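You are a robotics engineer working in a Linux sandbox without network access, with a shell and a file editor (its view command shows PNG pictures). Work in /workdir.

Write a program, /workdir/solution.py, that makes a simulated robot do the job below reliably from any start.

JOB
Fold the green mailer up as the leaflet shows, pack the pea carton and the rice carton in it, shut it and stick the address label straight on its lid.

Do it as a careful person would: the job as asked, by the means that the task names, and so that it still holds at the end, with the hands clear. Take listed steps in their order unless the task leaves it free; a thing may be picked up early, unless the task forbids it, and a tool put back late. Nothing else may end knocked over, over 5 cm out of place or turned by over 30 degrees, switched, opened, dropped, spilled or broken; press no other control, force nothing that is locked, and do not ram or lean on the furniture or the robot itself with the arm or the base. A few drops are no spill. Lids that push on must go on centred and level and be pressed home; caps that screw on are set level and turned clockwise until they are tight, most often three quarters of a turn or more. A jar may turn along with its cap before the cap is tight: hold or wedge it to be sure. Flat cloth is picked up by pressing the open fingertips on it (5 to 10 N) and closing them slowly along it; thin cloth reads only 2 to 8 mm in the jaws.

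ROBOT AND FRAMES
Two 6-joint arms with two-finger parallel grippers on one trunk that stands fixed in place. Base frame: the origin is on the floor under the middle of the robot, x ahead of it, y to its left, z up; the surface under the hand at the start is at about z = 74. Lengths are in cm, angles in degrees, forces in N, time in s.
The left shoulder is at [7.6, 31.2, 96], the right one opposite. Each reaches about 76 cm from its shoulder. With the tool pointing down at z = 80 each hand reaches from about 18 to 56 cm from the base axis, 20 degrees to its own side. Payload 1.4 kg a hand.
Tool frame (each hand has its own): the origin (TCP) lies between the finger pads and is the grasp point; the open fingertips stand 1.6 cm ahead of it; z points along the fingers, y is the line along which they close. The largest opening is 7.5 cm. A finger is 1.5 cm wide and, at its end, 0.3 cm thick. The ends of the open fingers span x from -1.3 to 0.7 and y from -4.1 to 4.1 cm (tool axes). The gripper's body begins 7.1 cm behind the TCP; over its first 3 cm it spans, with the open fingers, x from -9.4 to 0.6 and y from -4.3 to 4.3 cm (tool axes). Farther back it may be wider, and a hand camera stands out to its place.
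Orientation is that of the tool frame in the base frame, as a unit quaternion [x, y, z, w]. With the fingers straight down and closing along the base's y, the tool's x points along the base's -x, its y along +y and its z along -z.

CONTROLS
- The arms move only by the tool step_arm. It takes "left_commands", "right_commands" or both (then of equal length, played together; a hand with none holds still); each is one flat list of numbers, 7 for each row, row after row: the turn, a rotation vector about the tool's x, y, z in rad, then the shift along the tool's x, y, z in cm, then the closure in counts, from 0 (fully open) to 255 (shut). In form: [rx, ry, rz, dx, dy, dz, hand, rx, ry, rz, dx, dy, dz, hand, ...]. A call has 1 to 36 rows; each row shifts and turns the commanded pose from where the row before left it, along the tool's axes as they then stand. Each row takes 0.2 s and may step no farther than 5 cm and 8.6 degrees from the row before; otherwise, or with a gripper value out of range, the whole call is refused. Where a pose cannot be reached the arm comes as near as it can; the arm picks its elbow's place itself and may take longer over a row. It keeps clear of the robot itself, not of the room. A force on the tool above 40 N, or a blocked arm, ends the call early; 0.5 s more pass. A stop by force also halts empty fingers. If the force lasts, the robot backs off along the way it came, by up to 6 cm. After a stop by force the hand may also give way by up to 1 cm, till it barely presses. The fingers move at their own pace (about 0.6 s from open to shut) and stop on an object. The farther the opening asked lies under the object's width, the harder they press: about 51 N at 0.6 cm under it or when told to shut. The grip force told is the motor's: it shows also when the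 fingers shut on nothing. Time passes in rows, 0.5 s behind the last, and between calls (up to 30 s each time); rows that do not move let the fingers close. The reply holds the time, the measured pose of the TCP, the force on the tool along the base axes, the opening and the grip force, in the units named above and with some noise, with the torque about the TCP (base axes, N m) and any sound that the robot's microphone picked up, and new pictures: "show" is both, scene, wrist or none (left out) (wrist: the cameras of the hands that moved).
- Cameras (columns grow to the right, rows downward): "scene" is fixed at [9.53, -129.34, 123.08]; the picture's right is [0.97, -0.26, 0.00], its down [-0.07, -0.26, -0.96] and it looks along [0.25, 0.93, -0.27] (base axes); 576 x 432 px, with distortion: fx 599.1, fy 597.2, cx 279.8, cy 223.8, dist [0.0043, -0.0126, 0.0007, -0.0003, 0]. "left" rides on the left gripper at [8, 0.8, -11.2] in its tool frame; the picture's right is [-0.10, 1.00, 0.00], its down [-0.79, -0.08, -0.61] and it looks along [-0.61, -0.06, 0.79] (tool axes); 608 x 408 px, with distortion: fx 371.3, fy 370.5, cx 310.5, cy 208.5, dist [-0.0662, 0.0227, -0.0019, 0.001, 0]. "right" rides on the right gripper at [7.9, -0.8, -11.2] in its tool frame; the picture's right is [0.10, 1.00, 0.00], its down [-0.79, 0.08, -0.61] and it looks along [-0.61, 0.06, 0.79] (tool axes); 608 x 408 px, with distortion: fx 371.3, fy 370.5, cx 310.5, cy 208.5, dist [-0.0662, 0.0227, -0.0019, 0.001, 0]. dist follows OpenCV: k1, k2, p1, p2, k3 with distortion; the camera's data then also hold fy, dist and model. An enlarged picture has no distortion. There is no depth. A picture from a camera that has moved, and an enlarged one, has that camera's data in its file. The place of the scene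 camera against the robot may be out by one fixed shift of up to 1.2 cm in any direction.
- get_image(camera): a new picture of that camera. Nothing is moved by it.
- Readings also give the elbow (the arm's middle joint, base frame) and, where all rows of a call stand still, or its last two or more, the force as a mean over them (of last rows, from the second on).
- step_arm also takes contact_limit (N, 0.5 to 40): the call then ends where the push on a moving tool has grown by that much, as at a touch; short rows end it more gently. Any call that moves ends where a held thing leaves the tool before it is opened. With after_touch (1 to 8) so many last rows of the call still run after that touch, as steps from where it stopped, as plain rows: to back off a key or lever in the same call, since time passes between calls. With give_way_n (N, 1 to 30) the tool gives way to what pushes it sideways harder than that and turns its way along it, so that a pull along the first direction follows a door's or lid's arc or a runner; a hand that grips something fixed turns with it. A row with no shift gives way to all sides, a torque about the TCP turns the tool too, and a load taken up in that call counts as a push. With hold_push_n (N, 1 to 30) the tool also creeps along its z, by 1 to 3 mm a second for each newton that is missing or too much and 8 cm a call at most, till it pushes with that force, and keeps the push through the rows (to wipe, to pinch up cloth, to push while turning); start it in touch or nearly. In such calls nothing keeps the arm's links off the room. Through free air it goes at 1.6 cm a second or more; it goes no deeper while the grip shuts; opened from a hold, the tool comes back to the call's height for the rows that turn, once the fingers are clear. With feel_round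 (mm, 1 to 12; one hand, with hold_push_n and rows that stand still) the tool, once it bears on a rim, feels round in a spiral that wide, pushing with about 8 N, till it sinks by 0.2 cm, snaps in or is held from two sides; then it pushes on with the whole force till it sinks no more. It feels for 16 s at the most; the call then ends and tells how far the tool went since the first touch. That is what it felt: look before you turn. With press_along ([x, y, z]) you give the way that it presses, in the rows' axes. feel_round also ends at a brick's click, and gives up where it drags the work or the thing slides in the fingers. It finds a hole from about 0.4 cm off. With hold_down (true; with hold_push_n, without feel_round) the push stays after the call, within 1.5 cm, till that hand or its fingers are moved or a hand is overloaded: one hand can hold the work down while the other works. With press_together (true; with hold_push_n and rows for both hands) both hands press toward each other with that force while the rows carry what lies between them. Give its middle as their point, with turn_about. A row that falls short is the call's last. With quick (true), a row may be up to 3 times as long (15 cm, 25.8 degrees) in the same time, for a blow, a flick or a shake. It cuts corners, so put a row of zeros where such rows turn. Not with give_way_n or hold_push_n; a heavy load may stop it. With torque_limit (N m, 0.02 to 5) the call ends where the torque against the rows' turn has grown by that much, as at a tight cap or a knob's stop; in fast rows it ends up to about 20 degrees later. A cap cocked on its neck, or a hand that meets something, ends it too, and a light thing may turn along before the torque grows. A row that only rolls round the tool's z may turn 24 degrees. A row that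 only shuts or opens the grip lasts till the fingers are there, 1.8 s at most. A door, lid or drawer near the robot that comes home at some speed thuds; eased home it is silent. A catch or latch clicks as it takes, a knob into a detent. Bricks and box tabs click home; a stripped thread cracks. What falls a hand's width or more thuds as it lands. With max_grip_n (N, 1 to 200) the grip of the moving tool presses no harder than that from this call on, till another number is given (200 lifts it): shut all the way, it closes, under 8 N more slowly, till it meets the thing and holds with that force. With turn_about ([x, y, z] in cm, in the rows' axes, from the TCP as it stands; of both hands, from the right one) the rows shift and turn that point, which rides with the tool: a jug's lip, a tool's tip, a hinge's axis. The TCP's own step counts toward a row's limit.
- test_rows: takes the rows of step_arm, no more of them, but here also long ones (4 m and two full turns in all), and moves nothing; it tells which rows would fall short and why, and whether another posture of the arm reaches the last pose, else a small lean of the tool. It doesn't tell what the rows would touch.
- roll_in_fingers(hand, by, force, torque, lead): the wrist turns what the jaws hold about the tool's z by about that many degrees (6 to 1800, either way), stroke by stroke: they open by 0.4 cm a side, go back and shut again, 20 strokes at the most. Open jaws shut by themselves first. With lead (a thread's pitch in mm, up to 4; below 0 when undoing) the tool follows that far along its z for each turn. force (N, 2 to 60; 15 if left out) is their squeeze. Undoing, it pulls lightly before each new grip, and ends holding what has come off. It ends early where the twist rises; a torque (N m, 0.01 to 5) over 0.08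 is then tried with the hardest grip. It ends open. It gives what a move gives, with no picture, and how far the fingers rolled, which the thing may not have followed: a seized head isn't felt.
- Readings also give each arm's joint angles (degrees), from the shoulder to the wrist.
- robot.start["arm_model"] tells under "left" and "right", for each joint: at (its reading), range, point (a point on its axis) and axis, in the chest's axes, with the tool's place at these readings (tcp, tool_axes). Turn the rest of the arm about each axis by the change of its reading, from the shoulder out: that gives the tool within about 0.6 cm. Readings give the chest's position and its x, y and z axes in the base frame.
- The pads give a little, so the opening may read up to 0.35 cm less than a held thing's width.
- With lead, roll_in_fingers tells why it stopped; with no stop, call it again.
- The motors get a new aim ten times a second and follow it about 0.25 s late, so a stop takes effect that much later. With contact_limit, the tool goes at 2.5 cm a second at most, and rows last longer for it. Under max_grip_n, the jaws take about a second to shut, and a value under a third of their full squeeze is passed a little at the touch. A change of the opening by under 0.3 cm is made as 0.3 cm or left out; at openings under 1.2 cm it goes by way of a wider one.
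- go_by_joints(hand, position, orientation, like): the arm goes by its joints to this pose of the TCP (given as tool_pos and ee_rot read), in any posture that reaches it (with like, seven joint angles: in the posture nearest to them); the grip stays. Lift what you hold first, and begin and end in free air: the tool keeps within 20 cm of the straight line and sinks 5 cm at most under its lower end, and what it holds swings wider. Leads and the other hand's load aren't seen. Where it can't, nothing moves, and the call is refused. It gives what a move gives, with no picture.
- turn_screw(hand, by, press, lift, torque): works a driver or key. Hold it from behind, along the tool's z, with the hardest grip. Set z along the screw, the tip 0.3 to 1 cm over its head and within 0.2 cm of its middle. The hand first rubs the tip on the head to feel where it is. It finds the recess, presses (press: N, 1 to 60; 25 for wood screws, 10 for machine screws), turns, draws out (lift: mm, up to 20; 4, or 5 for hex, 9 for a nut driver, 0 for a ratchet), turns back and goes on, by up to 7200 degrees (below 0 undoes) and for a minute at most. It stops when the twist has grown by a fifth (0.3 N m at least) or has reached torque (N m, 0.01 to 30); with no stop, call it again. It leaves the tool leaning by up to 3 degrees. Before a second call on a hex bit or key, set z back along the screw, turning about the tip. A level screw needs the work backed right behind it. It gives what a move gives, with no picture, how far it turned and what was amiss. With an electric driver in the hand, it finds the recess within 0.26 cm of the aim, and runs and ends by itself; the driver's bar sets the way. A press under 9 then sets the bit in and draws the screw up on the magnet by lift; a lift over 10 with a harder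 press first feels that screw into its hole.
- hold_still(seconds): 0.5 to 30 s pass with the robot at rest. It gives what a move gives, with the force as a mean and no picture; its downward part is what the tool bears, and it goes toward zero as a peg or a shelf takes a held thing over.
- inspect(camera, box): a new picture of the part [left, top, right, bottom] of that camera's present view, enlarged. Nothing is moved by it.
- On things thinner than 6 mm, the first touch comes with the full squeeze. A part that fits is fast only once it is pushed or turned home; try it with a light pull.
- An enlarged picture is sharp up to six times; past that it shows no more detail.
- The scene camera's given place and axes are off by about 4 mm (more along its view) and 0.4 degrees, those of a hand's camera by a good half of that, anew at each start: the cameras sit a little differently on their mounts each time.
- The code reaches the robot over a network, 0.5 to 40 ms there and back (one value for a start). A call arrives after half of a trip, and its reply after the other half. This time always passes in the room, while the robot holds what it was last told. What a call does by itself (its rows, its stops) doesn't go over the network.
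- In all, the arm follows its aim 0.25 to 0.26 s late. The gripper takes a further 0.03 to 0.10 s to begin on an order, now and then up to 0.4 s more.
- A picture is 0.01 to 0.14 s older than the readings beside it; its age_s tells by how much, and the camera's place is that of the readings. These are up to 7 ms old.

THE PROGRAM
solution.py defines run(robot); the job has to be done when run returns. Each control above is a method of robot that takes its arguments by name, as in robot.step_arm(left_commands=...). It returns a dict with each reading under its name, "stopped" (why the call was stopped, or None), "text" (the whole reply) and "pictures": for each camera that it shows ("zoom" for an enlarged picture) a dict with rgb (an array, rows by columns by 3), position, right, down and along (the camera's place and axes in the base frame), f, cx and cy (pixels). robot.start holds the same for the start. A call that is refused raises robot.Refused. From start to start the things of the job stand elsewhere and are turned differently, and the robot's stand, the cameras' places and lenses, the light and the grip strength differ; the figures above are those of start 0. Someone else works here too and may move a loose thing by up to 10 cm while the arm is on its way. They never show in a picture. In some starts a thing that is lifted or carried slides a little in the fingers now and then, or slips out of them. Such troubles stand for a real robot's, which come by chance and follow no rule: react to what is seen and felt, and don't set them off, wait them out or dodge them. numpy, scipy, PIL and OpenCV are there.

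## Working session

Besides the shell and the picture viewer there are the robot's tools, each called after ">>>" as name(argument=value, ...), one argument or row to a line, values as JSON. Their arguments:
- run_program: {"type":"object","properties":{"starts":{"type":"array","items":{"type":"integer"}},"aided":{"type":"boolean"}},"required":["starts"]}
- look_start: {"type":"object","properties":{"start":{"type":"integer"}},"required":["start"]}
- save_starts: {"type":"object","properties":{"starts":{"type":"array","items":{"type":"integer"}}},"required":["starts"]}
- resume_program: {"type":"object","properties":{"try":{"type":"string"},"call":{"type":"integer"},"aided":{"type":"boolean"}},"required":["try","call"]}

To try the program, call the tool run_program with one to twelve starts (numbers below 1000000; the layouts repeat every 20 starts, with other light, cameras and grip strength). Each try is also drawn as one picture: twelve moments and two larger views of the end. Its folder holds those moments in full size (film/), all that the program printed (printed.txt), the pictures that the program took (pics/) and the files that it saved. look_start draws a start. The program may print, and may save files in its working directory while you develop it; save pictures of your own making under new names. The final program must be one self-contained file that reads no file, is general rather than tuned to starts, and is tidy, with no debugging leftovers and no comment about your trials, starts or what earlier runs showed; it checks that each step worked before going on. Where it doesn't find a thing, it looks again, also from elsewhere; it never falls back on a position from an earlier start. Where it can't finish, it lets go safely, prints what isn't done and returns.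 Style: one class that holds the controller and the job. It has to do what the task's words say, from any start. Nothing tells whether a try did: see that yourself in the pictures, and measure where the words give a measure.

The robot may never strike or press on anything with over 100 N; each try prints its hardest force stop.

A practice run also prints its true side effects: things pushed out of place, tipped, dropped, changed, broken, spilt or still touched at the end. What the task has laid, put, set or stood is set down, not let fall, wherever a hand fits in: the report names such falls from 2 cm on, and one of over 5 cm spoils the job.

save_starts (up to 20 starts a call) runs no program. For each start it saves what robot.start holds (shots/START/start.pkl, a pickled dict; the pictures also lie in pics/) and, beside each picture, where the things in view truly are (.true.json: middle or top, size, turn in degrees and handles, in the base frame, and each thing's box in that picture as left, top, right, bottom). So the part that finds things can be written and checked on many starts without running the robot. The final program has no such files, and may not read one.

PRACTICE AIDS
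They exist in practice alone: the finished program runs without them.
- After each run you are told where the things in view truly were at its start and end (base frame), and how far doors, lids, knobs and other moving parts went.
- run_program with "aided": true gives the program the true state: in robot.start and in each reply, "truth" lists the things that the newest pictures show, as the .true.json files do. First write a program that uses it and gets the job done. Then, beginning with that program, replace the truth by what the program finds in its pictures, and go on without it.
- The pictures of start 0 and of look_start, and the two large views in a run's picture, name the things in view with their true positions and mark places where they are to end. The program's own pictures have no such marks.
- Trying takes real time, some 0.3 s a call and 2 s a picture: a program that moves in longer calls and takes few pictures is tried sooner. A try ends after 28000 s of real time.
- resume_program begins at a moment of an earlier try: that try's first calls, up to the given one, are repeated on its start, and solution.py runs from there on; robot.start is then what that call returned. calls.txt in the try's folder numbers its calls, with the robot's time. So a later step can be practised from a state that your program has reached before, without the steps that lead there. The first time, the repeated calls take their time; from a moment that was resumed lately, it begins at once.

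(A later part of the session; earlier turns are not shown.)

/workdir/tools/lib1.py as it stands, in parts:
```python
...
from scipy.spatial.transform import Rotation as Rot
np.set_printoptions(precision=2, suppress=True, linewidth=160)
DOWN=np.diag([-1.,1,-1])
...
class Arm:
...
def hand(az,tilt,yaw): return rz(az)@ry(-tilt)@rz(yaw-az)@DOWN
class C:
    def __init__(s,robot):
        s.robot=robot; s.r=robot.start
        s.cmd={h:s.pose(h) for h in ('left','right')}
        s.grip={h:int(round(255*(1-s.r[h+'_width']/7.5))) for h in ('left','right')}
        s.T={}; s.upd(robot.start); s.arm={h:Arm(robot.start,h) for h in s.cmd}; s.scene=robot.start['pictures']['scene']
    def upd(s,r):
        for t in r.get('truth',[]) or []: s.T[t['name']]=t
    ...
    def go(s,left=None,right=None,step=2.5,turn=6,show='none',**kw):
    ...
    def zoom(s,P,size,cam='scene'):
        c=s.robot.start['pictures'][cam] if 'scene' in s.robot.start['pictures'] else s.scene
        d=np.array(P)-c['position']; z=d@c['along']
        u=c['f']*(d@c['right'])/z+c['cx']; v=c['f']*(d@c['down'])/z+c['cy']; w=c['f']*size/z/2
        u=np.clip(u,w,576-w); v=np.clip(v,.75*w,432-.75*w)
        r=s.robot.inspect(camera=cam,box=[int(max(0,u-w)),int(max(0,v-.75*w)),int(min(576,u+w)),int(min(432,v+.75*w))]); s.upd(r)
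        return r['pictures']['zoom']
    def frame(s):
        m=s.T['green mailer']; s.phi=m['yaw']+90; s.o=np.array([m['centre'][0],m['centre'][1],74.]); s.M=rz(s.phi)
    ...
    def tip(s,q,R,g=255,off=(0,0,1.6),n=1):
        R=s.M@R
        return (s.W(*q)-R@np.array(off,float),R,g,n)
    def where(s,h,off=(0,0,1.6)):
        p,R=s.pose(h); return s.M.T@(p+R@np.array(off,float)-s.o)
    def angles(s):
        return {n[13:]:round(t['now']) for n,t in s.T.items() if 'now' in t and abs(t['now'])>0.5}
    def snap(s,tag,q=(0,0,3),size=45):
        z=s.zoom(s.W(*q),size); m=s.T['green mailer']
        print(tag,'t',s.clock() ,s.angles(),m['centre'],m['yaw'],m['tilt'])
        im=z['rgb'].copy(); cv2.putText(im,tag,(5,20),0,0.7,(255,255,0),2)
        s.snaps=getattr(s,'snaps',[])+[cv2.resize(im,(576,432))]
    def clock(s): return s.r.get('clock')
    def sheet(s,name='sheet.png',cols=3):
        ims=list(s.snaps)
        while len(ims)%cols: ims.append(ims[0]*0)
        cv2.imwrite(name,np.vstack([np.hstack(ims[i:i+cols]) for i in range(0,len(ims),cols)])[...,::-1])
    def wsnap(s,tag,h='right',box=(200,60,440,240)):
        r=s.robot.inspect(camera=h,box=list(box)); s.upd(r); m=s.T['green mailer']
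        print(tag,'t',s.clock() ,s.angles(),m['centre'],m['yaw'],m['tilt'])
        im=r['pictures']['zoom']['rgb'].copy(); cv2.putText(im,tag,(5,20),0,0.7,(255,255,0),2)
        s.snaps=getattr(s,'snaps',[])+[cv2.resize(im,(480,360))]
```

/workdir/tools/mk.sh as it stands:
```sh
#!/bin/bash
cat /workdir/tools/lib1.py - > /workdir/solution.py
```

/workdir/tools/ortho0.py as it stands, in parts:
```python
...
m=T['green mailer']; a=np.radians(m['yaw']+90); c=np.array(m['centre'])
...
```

```bash
cd /workdir; python3 - <<'EOF'
s=open('tools/lib1.py').read()
s=s.replace("return {n[13:]:round(t['now']) for n,t in s.T.items() if 'now' in t and abs(t['now'])>0.5}","return ' '.join(''.join(w[0] for w in n[13:].split())+'='+str(round(t['now'])) for n,t in sorted(s.T.items()) if 'now' in t and abs(t['now'])>1.5)")
s=s.replace("print(tag,'t',s.clock() ,s.angles(),m['centre'],m['yaw'],m['tilt'])","print(tag,s.angles(),'|',*m['centre'][:2],m['yaw'],m['tilt'] or '')")
s=s.replace("np.set_printoptions(precision=2","np.set_printoptions(precision=1")
open('tools/lib1.py','w').write(s)
EOF
tools/mk.sh <<'EOF'
def run(robot):
    c=C(robot); c.frame()
    RL=hand(-55,25,-50)
    c.go(left=[c.tip((0,4,15),RL),c.tip((0,4,2),RL)],right=[c.tip((0,-23,12),hand(90,0,0))])
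    c.go(left=[c.tip((-1.6,5.9,-3.5),RL,n=14)])
    g,off=153,(0,-1.5,1.6)
    B=(200,80,440,260)
    for t0,rate in ((12,1.0),):
        RR=hand(90,t0,0)
        c.go(right=[c.tip((0,-23,4),RR,g,off),c.tip((0,-23,-0.5),RR,g,off,n=5),c.tip((0,-17.5,-0.4),RR,g,off,n=8)])
        for q,th in (((0,-17.3,2.2),10),((0,-16.8,3),20),((0,-16.2,3.4),30),((0,-15.5,3.6),40),((0,-14.8,3.6),50),((0,-14,3.4),60),((0,-13,3.2),60)):
            RR=hand(90,t0-rate*th*0.7,0)
            c.go(right=[c.tip(q,RR,g,off,n=2)])
            print(c.where('right',off),c.r['right_wrist_force'],end=''); c.wsnap(str(th),box=B)
        p=c.where('right',off)
        c.go(right=[c.tip((0,p[1]-1,p[2]+1),RR,g,off,n=4),c.tip((0,-24,7),RR,g,off,n=4)]);c.wsnap('free',box=B)
    c.sheet(cols=4)
EOF
```

```text
(no output)
```

>>> run_program(
  starts=[9],
  aided=true,
)

```text
start 9: the program ran to its end; ended at 20 s after 19 calls; force stops 0; side effects: parcel is still touched; picture: runs/019_start9/film.png
truly, at the start (base frame, cm): green mailer middle [36.7, -9.1, 74.1], turned -88.0 degrees; pea carton middle [38.0, 37.3, 76.3], turned 162.0 degrees; green mailer inside top [37.1, -9.1, 74.3], turned -88.0 degrees; rice carton middle [34.1, 27.0, 76.3], turned 155.0 degrees; address label middle [34.0, -52.8, 82.4], turned -65.0 degrees; green mailer left inner wall middle [36.0, 9.8, 74.1], turned to 0.0 degrees (shut 90.0, open 0.0); green mailer left wall top middle [36.1, 6.9, 74.1], turned to 0.0 degrees (shut 90.0, open 0.0); green mailer left front ear middle [27.6, 3.3, 74.1], turned to -0.0 degrees (shut 90.0, open 0.0); green mailer left outer wall middle [36.2, 3.9, 74.1], turned to 0.0 degrees (shut 90.0, open 0.0); green mailer front wall middle [27.9,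 -9.4, 74.1], turned to 0.0 degrees (shut 90.0, open 0.0); green mailer right front ear middle [28.4, -22.1, 74.1], turned to -0.0 degrees (shut 90.0, open 0.0); green mailer left back ear middle [44.9, 3.9, 74.1], turned to 0.0 degrees (shut 90.0, open 0.0); green mailer right outer wall middle [37.1, -22.1, 74.1], turned to 0.0 degrees (shut 90.0, open 0.0); green mailer right wall top middle [37.2, -25.1, 74.1], turned to 0.0 degrees (shut 90.0, open 0.0); parcel goods board middle [36.1, 32.2, 75.9], turned 159.0 degrees; green mailer right inner wall middle [37.3, -28.0, 74.1], turned to 0.0 degrees (shut 90.0, open 0.0)
truly, at the end (base frame, cm): green mailer middle [36.8, -9.2, 74.1], turned -88.0 degrees; pea carton middle [38.0, 37.3, 76.3], turned 162.0 degrees; green mailer inside top [37.2, -9.2, 74.3], turned -88.0 degrees; rice carton middle [34.1, 27.0, 76.3], turned 155.0 degrees; address label middle [34.0, -52.8, 82.4], turned -65.0 degrees; green mailer right inner wall middle [37.3, -27.2, 76.4], turned to 9.2 degrees (shut 90.0, open 0.0); green mailer left outer wall middle [36.3, 3.8, 74.2], turned to 0.0 degrees (shut 90.0, open 0.0); green mailer right wall top middle [37.3, -25.1, 74.4], turned to 36.4 degrees (shut 90.0, open 0.0); green mailer front wall middle [28.0, -9.5, 74.2], turned to 0.1 degrees (shut 90.0, open 0.0); green mailer left front ear middle [27.7, 3.2, 74.2], turned to 0.0 degrees (shut 90.0, open 0.0); green mailer right outer wall middle [37.2, -22.2, 74.2], turned to 0.0 degrees (shut 90.0, open 0.0); green mailer left wall top middle [36.2, 6.8, 74.2], turned to -0.0 degrees (shut 90.0, open 0.0); green mailer back wall middle [45.6, -8.9, 74.1], turned to 0.0 degrees (shut 90.0, open 0.0); green mailer left back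 ear middle [45.0, 3.8, 74.2], turned to 0.0 degrees (shut 90.0, open 0.0); green mailer right front ear middle [28.5, -22.2, 74.2], turned to 0.0 degrees (shut 90.0, open 0.0); green mailer left inner wall middle [36.1, 9.7, 74.2], turned to -0.0 degrees (shut 90.0, open 0.0)
truly, parts that move: green mailer left inner wall turns from 90 (shut) to 0 (open) degrees: 0 at the start, 0 to 0 on the way, -0 at the end; green mailer left wall top turns from 90 (shut) to 0 (open) degrees: 0 at the start, 0 to 0 on the way, -0 at the end; green mailer left front ear turns from 90 (shut) to 0 (open) degrees: -0 at the start, -0 to -0 on the way, 0 at the end; green mailer left outer wall turns from 90 (shut) to 0 (open) degrees: 0 at the start, 0 to 0 on the way, 0 at the end; green mailer front wall turns from 90 (shut) to 0 (open) degrees: 0 at the start, 0 to 0.1 on the way, 0.1 at the end; green mailer right front ear turns from 90 (shut) to 0 (open) degrees: -0 at the start, -0 to -0 on the way, 0 at the end; green mailer left back ear turns from 90 (shut) to 0 (open) degrees: 0 at the start, 0 to 0 on the way, 0 at the end; green mailer right outer wall turns from 90 (shut) to 0 (open) degrees: 0 at the start, -0.1 to 3.3 on the way, 0 at the end
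[  0.4 -21.    2. ] [1.0, -7.7, -1.5]10 riw=7 row=3 rwt=7 | 36.7 -9.2 -88.0 
[  0.5 -20.5   3.3] [0.7, -7.9, 0.3]20 riw=14 row=3 rwt=14 | 36.7 -9.2 -88.0 
[  0.5 -19.3   4.6] [1.8, -5.1, 2.5]30 riw=22 rwt=31 | 36.7 -9.2 -88.0 
[  0.5 -18.2   5.4] [-3.3, -6.8, 4.9]40 riw=24 rwt=43 | 36.7 -9.2 -88.0 
[  0.6 -17.3   5.8] [-0.8, -4.5, 5.9]50 riw=25 rwt=53 | 36.7 -9.2 -88.0 
[  0.7 -16.1   6.1] [-1.6, -3.9, 7.1]60 riw=25 rwt=64 | 36.7 -9.2 -88.0 
[  0.7 -15.1   6.1] [-0.6, -3.3, 9.3]60 riw=26 rwt=76 | 36.7 -9.2 -88.0 
free riw=9 rwt=36 | 36.8 -9.2 -88.0
```

```bash
cd /workdir; tools/mk.sh <<'EOF'
def run(robot):
    pass
EOF
python3 - <<'EOF'
s=open('/workdir/tools/lib1.py').read()
s=s.replace("s.T={}; s.upd(robot.start); s.arm={h:Arm(robot.start,h) for h in s.cmd}; s.scene=robot.start['pictures']['scene']",
"s.T={}; r=robot.get_image(camera='scene'); s.upd(r); s.scene=r['pictures']['scene']")
s=s.replace("s.robot=robot; s.r=robot.start","s.robot=robot; s.r=robot.start if 'left_tool_pos' in robot.start else robot.hold_still(seconds=0.5)")
s=s.replace("c=s.robot.start['pictures'][cam] if 'scene' in s.robot.start['pictures'] else s.scene","c=s.scene")
open('/workdir/tools/lib1.py','w').write(s)
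EOF
tools/mk.sh <<'EOF'
def run(robot):
    print(list(robot.start.keys()))
    c=C(robot); c.frame()
    B=(160,40,480,280)
    RR=hand(90,15,0)
    def sn(t): print(c.where('right'),c.r['right_wrist_force'],end=''); c.wsnap(t,box=B)
    c.go(right=[c.tip((0,-23,6),RR),c.tip((0,-22,3),RR),c.tip((0,-14.5,3.5),RR,n=8)]); sn('push')
    c.go(right=[c.tip((0,-19,4),RR,n=4)]); sn('free')
    c.go(right=[c.tip((0,-14.5,3.5),RR,n=4),c.tip((0,-12,2.5),RR,n=4)]); sn('push')
    c.go(right=[c.tip((0,-14.5,3.5),RR,n=4),c.tip((0,-19,4),RR,n=4)]); sn('free')
    c.go(right=[c.tip((0,-14.5,3.5),RR,n=4),c.tip((0,-12,2.5),RR,n=4),c.tip((0,-12,-1),RR,n=6)]); sn('push')
    c.go(right=[c.tip((0,-12,2),RR,n=4),c.tip((0,-14.5,3.5),RR,n=4),c.tip((0,-19,4),RR,n=4)]); sn('free')
    c.go(right=[c.tip((0,-14.5,3.5),RR,n=4),c.tip((0,-12,2.5),RR,n=4),c.tip((0,-12,-1),RR,n=6)]); robot.hold_still(seconds=20); sn('held')
    c.go(right=[c.tip((0,-12,2),RR,n=4),c.tip((0,-14.5,3.5),RR,n=4),c.tip((0,-19,4),RR,n=4)]); sn('free')
    robot.hold_still(seconds=20); sn('wait')
    c.snaps=c.snaps[:8]
    c.sheet(cols=4)
EOF
```

```text
(no output)
```

>>> resume_program(
  try="019_start9",
  call=18,
  aided=true,
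)

```text
start 9: the program ran to its end; ended at 84 s after 20 calls; force stops 0; side effects: parcel is still touched; picture: runs/020_start9/film.png
truly, at the start (base frame, cm): green mailer middle [36.7, -9.1, 74.1], turned -88.0 degrees; pea carton middle [38.0, 37.3, 76.3], turned 162.0 degrees; green mailer inside top [37.1, -9.1, 74.3], turned -88.0 degrees; rice carton middle [34.1, 27.0, 76.3], turned 155.0 degrees; address label middle [34.0, -52.8, 82.4], turned -65.0 degrees; green mailer left inner wall middle [36.0, 9.8, 74.1], turned to 0.0 degrees (shut 90.0, open 0.0); green mailer left wall top middle [36.1, 6.9, 74.1], turned to 0.0 degrees (shut 90.0, open 0.0); green mailer left front ear middle [27.6, 3.3, 74.1], turned to -0.0 degrees (shut 90.0, open 0.0); green mailer left outer wall middle [36.2, 3.9, 74.1], turned to 0.0 degrees (shut 90.0, open 0.0); green mailer front wall middle [27.9, -9.4, 74.1], turned to 0.0 degrees (shut 90.0, open 0.0); green mailer right front ear middle [28.4, -22.1, 74.1], turned to -0.0 degrees (shut 90.0, open 0.0); green mailer left back ear middle [44.9, 3.9, 74.1], turned to 0.0 degrees (shut 90.0, open 0.0); green mailer right outer wall middle [37.1, -22.1, 74.1], turned to 0.0 degrees (shut 90.0, open 0.0); green mailer right wall top middle [37.2, -25.1, 74.1], turned to 0.0 degrees (shut 90.0, open 0.0); parcel goods board middle [36.1, 32.2, 75.9], turned 159.0 degrees; green mailer right inner wall middle [37.3, -28.0, 74.1], turned to 0.0 degrees (shut 90.0, open 0.0)
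truly, at the end (base frame, cm): green mailer middle [36.9, -9.4, 74.1], turned -88.0 degrees; pea carton middle [38.0, 37.3, 76.3], turned 162.0 degrees; green mailer inside top [37.3, -9.4, 74.3], turned -88.0 degrees; rice carton middle [34.1, 27.0, 76.3], turned 155.0 degrees; address label middle [34.0, -52.8, 82.4], turned -65.0 degrees; green mailer right inner wall middle [37.3, -24.3, 77.4], turned to 12.5 degrees (shut 90.0, open 0.0); green mailer right wall top middle [37.4, -25.0, 74.5], turned to 92.1 degrees (shut 90.0, open 0.0); green mailer left outer wall middle [36.5, 3.6, 74.2], turned to 0.0 degrees (shut 90.0, open 0.0); green mailer right outer wall middle [37.3, -22.4, 74.1], turned to 0.0 degrees (shut 90.0, open 0.0); green mailer front wall middle [28.1, -9.6, 74.2], turned to 0.1 degrees (shut 90.0, open 0.0); green mailer left front ear middle [27.8, 3.1, 74.2], turned to 0.0 degrees (shut 90.0, open 0.0); green mailer left wall top middle [36.4, 6.6, 74.2], turned to -0.0 degrees (shut 90.0, open 0.0); green mailer back wall middle [45.7, -9.1, 74.1], turned to 0.0 degrees (shut 90.0, open 0.0); green mailer right back ear middle [45.9, -21.8, 74.2], turned to 0.0 degrees (shut 90.0, open 0.0); green mailer right front ear middle [28.6, -22.3, 74.2], turned to 0.0 degrees (shut 90.0, open 0.0); green mailer left back ear middle [45.1, 3.6, 74.2], turned to 0.0 degrees (shut 90.0, open 0.0)
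truly, parts that move: green mailer left inner wall turns from 90 (shut) to 0 (open) degrees: 0 at the start, 0 to 0 on the way, -0 at the end; green mailer left wall top turns from 90 (shut) to 0 (open) degrees: 0 at the start, 0 to 0 on the way, -0 at the end; green mailer left front ear turns from 90 (shut) to 0 (open) degrees: -0 at the start, -0 to -0 on the way, 0 at the end; green mailer left outer wall turns from 90 (shut) to 0 (open) degrees: 0 at the start, 0 to 0 on the way, 0 at the end; green mailer front wall turns from 90 (shut) to 0 (open) degrees: 0 at the start, 0 to 0.1 on the way, 0.1 at the end; green mailer right front ear turns from 90 (shut) to 0 (open) degrees: -0 at the start, -0 to -0 on the way, 0 at the end; green mailer left back ear turns from 90 (shut) to 0 (open) degrees: 0 at the start, 0 to 0 on the way, 0 at the end; green mailer right outer wall turns from 90 (shut) to 0 (open) degrees: 0 at the start, -0.1 to 6.6 on the way, 0 at the end
['stopped', 'text', 'clock', 'left_tool_pos', 'left_ee_rot', 'left_wrist_force', 'left_ft_torque', 'left_width', 'left_grasp_force', 'left_joint angles', 'left_elbow', 'right_tool_pos', 'right_ee_rot', 'right_wrist_force', 'right_ft_torque', 'right_width', 'right_grasp_force', 'right_joint angles', 'right_elbow', "right joints allow a turn about the tool's z of", 'chest position', 'chest axes', 'truth', 'pictures', 'arm_model']
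[  0.2 -15.7   3.6] [0.2, -3.2, 0.8]push riw=19 row=3 rwt=75 | 36.8 -9.2 -88.0 
[ -0.1 -19.4   4. ] [1.7, 0.4, -1.8]free riw=12 row=2 rwt=41 | 36.8 -9.2 -88.0 
[  0.1 -13.1   3.2] [0.6, -2.4, 1.8]push riw=20 row=7 rwt=115 | 36.8 -9.2 -88.0 
[ -0.2 -19.3   3.9] [-2.7, 0.7, -0.6]free riw=11 rwt=58 | 36.8 -9.2 -88.0 
[  0.1 -12.2   0.5] [-1.4, -1.1, 6.9]push riw=26 rwt=154 | 36.8 -9.3 -88.0 
[ -0.1 -19.1   4.1] [-3.2, 1.9, -0.5]free riw=11 rwt=82 | 36.8 -9.3 -88.0 
[  0.4 -12.1   0.5] [0.7, -0.7, 6.2]held riw=26 rwt=154 | 36.8 -9.3 -88.0 
[ -0.2 -19.1   4. ] [-2.6, 1.3, 0.0]free riw=12 rwt=92 | 36.8 -9.3 -88.0 
[ -0.2 -19.1   4. ] [-2.6, 1.3, 0.0]wait riw=12 rwt=92 | 36.9 -9.4 -88.0
```

```bash
cd /workdir
cat >> tools/ortho0.py <<'EOF'
f=(acc/np.maximum(w,1)[...,None]).astype('f4')
g=cv2.GaussianBlur((f[...,1]-f[...,0])/(f.sum(-1)+1),(0,0),0.8)
mask=(g>0.02).astype('u1')
n,lab,st,_=cv2.connectedComponentsWithStats(mask); k=1+st[1:,4].argmax()
cs,h=cv2.findContours((lab==k).astype('u1'),cv2.RETR_CCOMP,cv2.CHAIN_APPROX_NONE)
cen=np.array([594.5,776.2]); a=np.arctan2(1.5,466)
Rr=np.array([[np.cos(a),np.sin(a)],[-np.sin(a),np.cos(a)]])
for cc in cs:
    if len(cc)<60: continue
    P=(cv2.approxPolyDP(cc,1.2,True)[:,0]-cen)@Rr.T/S
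    print(' '.join('(%.2f,%.2f)'%(-p[1],-p[0]) for p in P))
EOF
python3 tools/ortho0.py | tail -5
```

```text
(-1.96,-9.53) (-1.96,-9.82) (-2.04,-9.90) (-4.42,-9.91) (-4.54,-9.79) (-4.54,-9.58) (-4.42,-9.45) (-2.04,-9.44)
(-1.94,9.89) (-1.94,9.64) (-2.15,9.51) (-4.40,9.51) (-4.52,9.59) (-4.52,9.92) (-4.40,10.01) (-2.32,10.01) (-2.02,9.97)
(4.15,21.70) (2.36,21.70) (2.81,21.78)
(4.54,-9.51) (4.54,-9.84) (4.25,-9.92) (2.29,-9.93) (2.08,-9.89) (1.96,-9.76) (1.96,-9.56) (2.12,-9.43) (4.25,-9.42)
(4.56,9.87) (4.56,9.66) (4.44,9.54) (2.06,9.53) (1.98,9.61) (1.98,9.90) (2.06,9.99) (4.48,9.99)
```

```bash
cd /workdir; ls; cat tools/lib1.py; cat tools/kin.py; cat tools/mk.sh; ls runs
```

```text
pics
runs
shots
solution.py
start0
tools
import json, pickle, time
import numpy as np, cv2
from scipy.spatial.transform import Rotation as Rot
np.set_printoptions(precision=1, suppress=True, linewidth=160)
DOWN=np.diag([-1.,1,-1])
def rz(a): return Rot.from_euler('z',a,degrees=True).as_matrix()
def ry(a): return Rot.from_euler('y',a,degrees=True).as_matrix()
def rx(a): return Rot.from_euler('x',a,degrees=True).as_matrix()
import numpy as np
from scipy.spatial.transform import Rotation as Rot
def rot(axis,a):
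    x,y,z=axis; c,s=np.cos(a),np.sin(a); C=1-c
    return np.array([[c+x*x*C,x*y*C-z*s,x*z*C+y*s],[y*x*C+z*s,c+y*y*C,y*z*C-x*s],[z*x*C-y*s,z*y*C+x*s,c+z*z*C]])
def logm(R):
    w=0.5*np.array([R[2,1]-R[1,2],R[0,2]-R[2,0],R[1,0]-R[0,1]]); s=np.linalg.norm(w); c=(np.trace(R)-1)/2
    if s<1e-7: return w if c>0 else Rot.from_matrix(R).as_rotvec()
    return w*np.arctan2(s,c)/s
class Arm:
    def __init__(s,start,h):
        m=start['arm_model'][h]; k=[0,1,3,4,5,6]; s.k=k
        c=np.array(start['chest position'])
        s.q0=np.radians(np.array(m['at'])[k]); s.rng=np.radians(np.array(m['range'])[k])
        s.pt=np.array(m['point'])[k]+c; s.ax=np.array(m['axis'])[k]; s.ax/=np.linalg.norm(s.ax,axis=1)[:,None]
        s.tcp=np.array(m['tcp'])+c; s.R0=Rot.from_matrix(np.array(m['tool_axes']).T).as_matrix()
    def fk(s,q):
        R=np.eye(3); t=np.zeros(3); P=np.zeros((6,3)); A=np.zeros((6,3))
        for i in range(6):
            P[i]=R@s.pt[i]+t; A[i]=R@s.ax[i]
            Ri=rot(s.ax[i],q[i]-s.q0[i]); t=t+R@(s.pt[i]-Ri@s.pt[i]); R=R@Ri
        return R@s.tcp+t,R@s.R0,P,A
    def ik(s,p,R,q,it=40):
        q=q.copy()
        for _ in range(it):
            p1,R1,P,A=s.fk(q)
            e=np.r_[p-p1,15*logm(R@R1.T)]
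            if e@e<1e-4: break
            J=np.vstack([np.cross(A,p1-P).T,15*A.T])
            dq=np.linalg.solve(J.T@J+1.0*np.eye(6),J.T@e)
            q=q+dq*min(1,0.4/np.abs(dq).max())
            q[2]=np.clip(q[2],-0.1,3.1)
        mar=np.degrees(np.minimum(q-s.rng[:,0],s.rng[:,1]-q))
        return q,np.sqrt(e@e),mar

def hand(az,tilt,yaw): return rz(az)@ry(-tilt)@rz(yaw-az)@DOWN
class C:
    def __init__(s,robot):
        s.robot=robot; s.r=robot.start if 'left_tool_pos' in robot.start else robot.hold_still(seconds=0.5)
        s.cmd={h:s.pose(h) for h in ('left','right')}
        s.grip={h:int(round(255*(1-s.r[h+'_width']/7.5))) for h in ('left','right')}
        s.T={}; r=robot.get_image(camera='scene'); s.upd(r); s.scene=r['pictures']['scene']
    def upd(s,r):
        for t in r.get('truth',[]) or []: s.T[t['name']]=t
    def pose(s,h): return np.array(s.r[h+'_tool_pos'],float), Rot.from_quat(s.r[h+'_ee_rot']).as_matrix()
    def rows(s,h,way,step=2.5,turn=6):
        p,R=s.cmd[h]; out=[]; g=s.grip[h]
        for w in way:
            p1=np.array(w[0],float); R1=w[1]; g=w[2] if len(w)>2 and w[2] is not None else g
            rv=Rot.from_matrix(R.T@R1).as_rotvec()
            n=w[3] if len(w)>3 else 1
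            n=int(max(n,np.ceil(np.linalg.norm(p1-p)/step),np.ceil(np.degrees(np.linalg.norm(rv))/turn)))
            d=(p1-p)/n
            for i in range(n):
                out.append(list(rv/n)+list(R.T@d)+[g]); R=R@Rot.from_rotvec(rv/n).as_matrix()
            p=p1;R=R1
        s.cmd[h]=(p,R); s.grip[h]=g
        return out
    def go(s,left=None,right=None,step=2.5,turn=6,show='none',**kw):
        rs={h:s.rows(h,w,step,turn) for h,w in (('left',left),('right',right)) if w}
        n=max(len(v) for v in rs.values())
        for h in rs: rs[h]+= [[0]*6+[s.grip[h]]]*(n-len(rs[h]))
        for i in range(0,n,36):
            a={h+'_commands':[float(x) for r in v[i:i+36] for x in r] for h,v in rs.items()}
            s.r=s.robot.step_arm(show=show if i+36>=n else 'none',**a,**kw); s.upd(s.r)
            if not s.r['stopped'] and i+36>=n and 'out of reach' not in s.r['text']:
                s.log=getattr(s,'log',[])+[(dict(s.cmd),{k:v for k,v in s.r.items() if k not in('pictures','truth')})]; pickle.dump((s.log,{k:v for k,v in s.robot.start.items() if k!='pictures'}),open('log.pkl','wb'))
            bad=[l for l in s.r['text'].split('\n') if 'reach' in l or 'short' in l or 'sound' in l or 'heard' in l or 'click' in l]
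            if bad: print('   !!',bad)
            if s.r['stopped']:
                print('STOP',s.r['stopped']); s.cmd={h:s.pose(h) for h in s.cmd}; break
        return s.r
    def err(s,h):
        p,R=s.pose(h); pc,Rc=s.cmd[h]
        return p-pc, np.degrees(Rot.from_matrix(R@Rc.T).as_rotvec())
    def zoom(s,P,size,cam='scene'):
        c=s.scene
        d=np.array(P)-c['position']; z=d@c['along']
        u=c['f']*(d@c['right'])/z+c['cx']; v=c['f']*(d@c['down'])/z+c['cy']; w=c['f']*size/z/2
        u=np.clip(u,w,576-w); v=np.clip(v,.75*w,432-.75*w)
        r=s.robot.inspect(camera=cam,box=[int(max(0,u-w)),int(max(0,v-.75*w)),int(min(576,u+w)),int(min(432,v+.75*w))]); s.upd(r)
        return r['pictures']['zoom']
    def frame(s):
        m=s.T['green mailer']; s.phi=m['yaw']+90; s.o=np.array([m['centre'][0],m['centre'][1],74.]); s.M=rz(s.phi)
    def W(s,u,v,z): return s.o+s.M@np.array([u,v,z],float)
    def tip(s,q,R,g=255,off=(0,0,1.6),n=1):
        R=s.M@R
        return (s.W(*q)-R@np.array(off,float),R,g,n)
    def where(s,h,off=(0,0,1.6)):
        p,R=s.pose(h); return s.M.T@(p+R@np.array(off,float)-s.o)
    def angles(s):
        return ' '.join(''.join(w[0] for w in n[13:].split())+'='+str(round(t['now'])) for n,t in sorted(s.T.items()) if 'now' in t and abs(t['now'])>1.5)
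    def snap(s,tag,q=(0,0,3),size=45):
        z=s.zoom(s.W(*q),size); m=s.T['green mailer']
        print(tag,s.angles(),'|',*m['centre'][:2],m['yaw'],m['tilt'] or '')
        im=z['rgb'].copy(); cv2.putText(im,tag,(5,20),0,0.7,(255,255,0),2)
        s.snaps=getattr(s,'snaps',[])+[cv2.resize(im,(576,432))]
    def clock(s): return s.r.get('clock')
    def sheet(s,name='sheet.png',cols=3):
        ims=list(s.snaps)
        while len(ims)%cols: ims.append(ims[0]*0)
        cv2.imwrite(name,np.vstack([np.hstack(ims[i:i+cols]) for i in range(0,len(ims),cols)])[...,::-1])
    def wsnap(s,tag,h='right',box=(200,60,440,240)):
        r=s.robot.inspect(camera=h,box=list(box)); s.upd(r); m=s.T['green mailer']
        print(tag,s.angles(),'|',*m['centre'][:2],m['yaw'],m['tilt'] or '')
        im=r['pictures']['zoom']['rgb'].copy(); cv2.putText(im,tag,(5,20),0,0.7,(255,255,0),2)
        s.snaps=getattr(s,'snaps',[])+[cv2.resize(im,(480,360))]
import numpy as np
from scipy.spatial.transform import Rotation as Rot
def rot(axis,a):
    x,y,z=axis; c,s=np.cos(a),np.sin(a); C=1-c
    return np.array([[c+x*x*C,x*y*C-z*s,x*z*C+y*s],[y*x*C+z*s,c+y*y*C,y*z*C-x*s],[z*x*C-y*s,z*y*C+x*s,c+z*z*C]])
def logm(R):
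    w=0.5*np.array([R[2,1]-R[1,2],R[0,2]-R[2,0],R[1,0]-R[0,1]]); s=np.linalg.norm(w); c=(np.trace(R)-1)/2
    if s<1e-7: return w if c>0 else Rot.from_matrix(R).as_rotvec()
    return w*np.arctan2(s,c)/s
class Arm:
    def __init__(s,start,h):
        m=start['arm_model'][h]; k=[0,1,3,4,5,6]; s.k=k
        c=np.array(start['chest position'])
        s.q0=np.radians(np.array(m['at'])[k]); s.rng=np.radians(np.array(m['range'])[k])
        s.pt=np.array(m['point'])[k]+c; s.ax=np.array(m['axis'])[k]; s.ax/=np.linalg.norm(s.ax,axis=1)[:,None]
        s.tcp=np.array(m['tcp'])+c; s.R0=Rot.from_matrix(np.array(m['tool_axes']).T).as_matrix()
    def fk(s,q):
        R=np.eye(3); t=np.zeros(3); P=np.zeros((6,3)); A=np.zeros((6,3))
        for i in range(6):
            P[i]=R@s.pt[i]+t; A[i]=R@s.ax[i]
            Ri=rot(s.ax[i],q[i]-s.q0[i]); t=t+R@(s.pt[i]-Ri@s.pt[i]); R=R@Ri
        return R@s.tcp+t,R@s.R0,P,A
    def ik(s,p,R,q,it=40):
        q=q.copy()
        for _ in range(it):
            p1,R1,P,A=s.fk(q)
            e=np.r_[p-p1,15*logm(R@R1.T)]
            if e@e<1e-4: break
            J=np.vstack([np.cross(A,p1-P).T,15*A.T])
            dq=np.linalg.solve(J.T@J+1.0*np.eye(6),J.T@e)
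            q=q+dq*min(1,0.4/np.abs(dq).max())
            q[2]=np.clip(q[2],-0.1,3.1)
        mar=np.degrees(np.minimum(q-s.rng[:,0],s.rng[:,1]-q))
        return q,np.sqrt(e@e),mar
#!/bin/bash
cat /workdir/tools/lib1.py - > /workdir/solution.py
002_start2
003_start8
004_start2
005_start17
006_start17
007_start9
008_start9
009_start9
010_start3
011_start9
012_start9
013_start9
014_start9
015_start9
016_start9
017_start2
018_start2
019_start9
020_start9
```

View /workdir/start0/pics/000_scene.png

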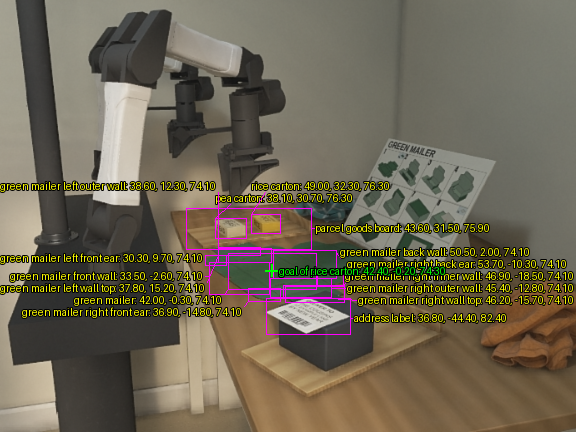

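```bash
cd /workdir; cat tools/ortho0.py; cat tools/maps.py; ls runs/003_start8 runs/003_start8/pics /tmp/*.png 2>/dev/null; python3 tools/ortho0.py | head -3 | cut -c1-2500
```

```text
import pickle,numpy as np,cv2
out,T=pickle.load(open('runs/003_start8/z.pkl','rb'))
m=T['green mailer']; a=np.radians(m['yaw']+90); c=np.array(m['centre'])
R=np.array([[np.cos(a),-np.sin(a),0],[np.sin(a),np.cos(a),0],[0,0,1]])
for n,t in T.items():
    if 'moves' in t:
        print(n, 'c',np.round(R.T@(np.array(t['centre'])-c),1),'piv',np.round(R.T@(np.array(t['pivot'])-c),1),'ax',np.round(R.T@np.array(t['axis']),1),t['shut_open'],[np.round(R.T@(np.array(h)-c),1) for h in t.get('handles',[])])
    else: print(t)
S=24
xs=np.arange(32,-14,-1/S); ys=np.arange(24,-24,-1/S)
X,Y=np.meshgrid(xs,ys,indexing='ij')
P=np.stack([X,Y,np.zeros_like(X)+0.2],-1)@R.T+c
acc=np.zeros(X.shape+(3,)); w=np.zeros(X.shape)
for p in out[:9]:
    d=P-p['position']; z=d@p['along']
    u=(p['f']*(d@p['right'])/z+p['cx']).astype('f4'); v=(p['f']*(d@p['down'])/z+p['cy']).astype('f4')
    h,wd=p['rgb'].shape[:2]
    ok=(u>1)&(u<wd-2)&(v>1)&(v<h-2)
    acc+=cv2.remap(p['rgb'],u,v,cv2.INTER_LINEAR)*ok[...,None]; w+=ok
im=(acc/np.maximum(w,1)[...,None])
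im=np.clip(im*1.5,0,255).astype('u1')
for x in range(-12,32,2):
    r=int((32-x)*S); cv2.line(im,(0,r),(15,r),(255,255,255)); cv2.putText(im,str(x),(16,r+4),0,0.4,(255,255,255))
for y in range(-22,24,2):
    r=int((24-y)*S); cv2.line(im,(r,0),(r,15),(255,255,255)); cv2.putText(im,str(y),(r-6,28),0,0.4,(255,255,255))
cv2.imwrite('/tmp/a.png',im[...,::-1])
W=np.vstack([np.hstack([out[9]['rgb'][:430],out[10]['rgb'][:430]]),np.hstack([out[11]['rgb'][:430],out[12]['rgb'][:430]])])
cv2.imwrite('/tmp/b.png',W[...,::-1])
f=(acc/np.maximum(w,1)[...,None]).astype('f4')
g=cv2.GaussianBlur((f[...,1]-f[...,0])/(f.sum(-1)+1),(0,0),0.8)
mask=(g>0.02).astype('u1')
n,lab,st,_=cv2.connectedComponentsWithStats(mask); k=1+st[1:,4].argmax()
cs,h=cv2.findContours((lab==k).astype('u1'),cv2.RETR_CCOMP,cv2.CHAIN_APPROX_NONE)
cen=np.array([594.5,776.2]); a=np.arctan2(1.5,466)
Rr=np.array([[np.cos(a),np.sin(a)],[-np.sin(a),np.cos(a)]])
for cc in cs:
    if len(cc)<60: continue
    P=(cv2.approxPolyDP(cc,1.2,True)[:,0]-cen)@Rr.T/S
    print(' '.join('(%.2f,%.2f)'%(-p[1],-p[0]) for p in P))
import pickle,numpy as np,cv2,json
def proj(c,P):
    d=P-c['position']; z=d@c['along']; x=(d@c['right'])/z; y=(d@c['down'])/z
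    k1,k2,p1,p2,k3=c.get('dist',[0]*5); r2=x*x+y*y; f=1+k1*r2+k2*r2*r2
    return c['f']*(x*f+2*p1*x*y+p2*(r2+2*x*x))+c['cx'], c.get('fy',c['f'])*(y*f+p1*(r2+2*y*y)+2*p2*x*y)+c['cy'],z
S=3
ims=[]
for s in range(20):
    st=pickle.load(open(f'shots/{s}/start.pkl','rb'))
    X,Y=np.meshgrid(np.arange(100,0,-1/S),np.arange(70,-70,-1/S),indexing='ij')
    c=st['pictures']['scene']
    u,v,z=proj(c,np.stack([X,Y,X*0+74.1],-1))
    im=cv2.remap(c['rgb'],u.astype('f4'),v.astype('f4'),cv2.INTER_LINEAR)
    px=lambda x,y:(int((70-y)*S),int((100-x)*S))
    for y in (30,-30):
        cv2.circle(im,px(6,y),4,(255,0,0),-1); cv2.circle(im,px(6,y),50*S,(255,0,0),1)
    for x in (20,30,40): cv2.line(im,px(x,5),px(x,-5),(255,255,0))
    T={}
    for cc in ['scene','left','right']:
        for t in json.load(open(f'shots/{s}/pics/000_{cc}.true.json'))['things']: T[t['name']]=t
    for n,t in T.items():
        if 'size' in t and 'centre' in t:
            a=np.radians(t['yaw']); e1=np.array([np.cos(a),np.sin(a)])*t['size'][0]/2; e2=np.array([-np.sin(a),np.cos(a)])*t['size'][1]/2; o=np.array(t['centre'][:2])
            cv2.polylines(im,[np.array([px(*(o+i*e1+j*e2)) for i,j in ((1,1),(1,-1),(-1,-1),(-1,1))])],True,(0,255,255))
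    cv2.putText(im,str(s),(5,20),0,0.7,(255,255,0),2); ims.append(im)
cv2.imwrite('/tmp/a.png',np.vstack([np.hstack(ims[i:i+4]) for i in range(0,20,4)])[...,::-1])
/tmp/a.png
/tmp/b.png
/tmp/m0.png
/tmp/m1.png

runs/003_start8:
calls.txt
film
film.png
pics
printed.txt
solution.py
z.pkl

runs/003_start8/pics:
000_left.json
000_left.png
000_right.json
000_right.png
000_scene.json
000_scene.png
001_zoom.json
001_zoom.png
002_zoom.json
002_zoom.png
003_zoom.json
003_zoom.png
004_zoom.json
004_zoom.png
005_zoom.json
005_zoom.png
006_zoom.json
006_zoom.png
007_zoom.json
007_zoom.png
008_zoom.json
008_zoom.png
009_zoom.json
009_zoom.png
010_zoom.json
010_zoom.png
011_zoom.json
011_zoom.png
012_zoom.json
012_zoom.png
013_zoom.json
013_zoom.png
{'name': 'green mailer', 'centre': [37.6, 8.3, 74.1], 'size': [20.6, 12.3, 0.3], 'yaw': -75.0, 'tilt': 0, 'foot_top_z': [74.0, 74.3]}
{'name': 'pea carton', 'centre': [43.3, 40.2, 76.3], 'size': [9.5, 5.4, 2.8], 'yaw': 82.0, 'tilt': 0, 'foot_top_z': [74.9, 77.7]}
{'name': 'green mailer inside', 'top': [38.0, 8.4, 74.3], 'size': [16.2, 9.6], 'yaw': -75.0}
```

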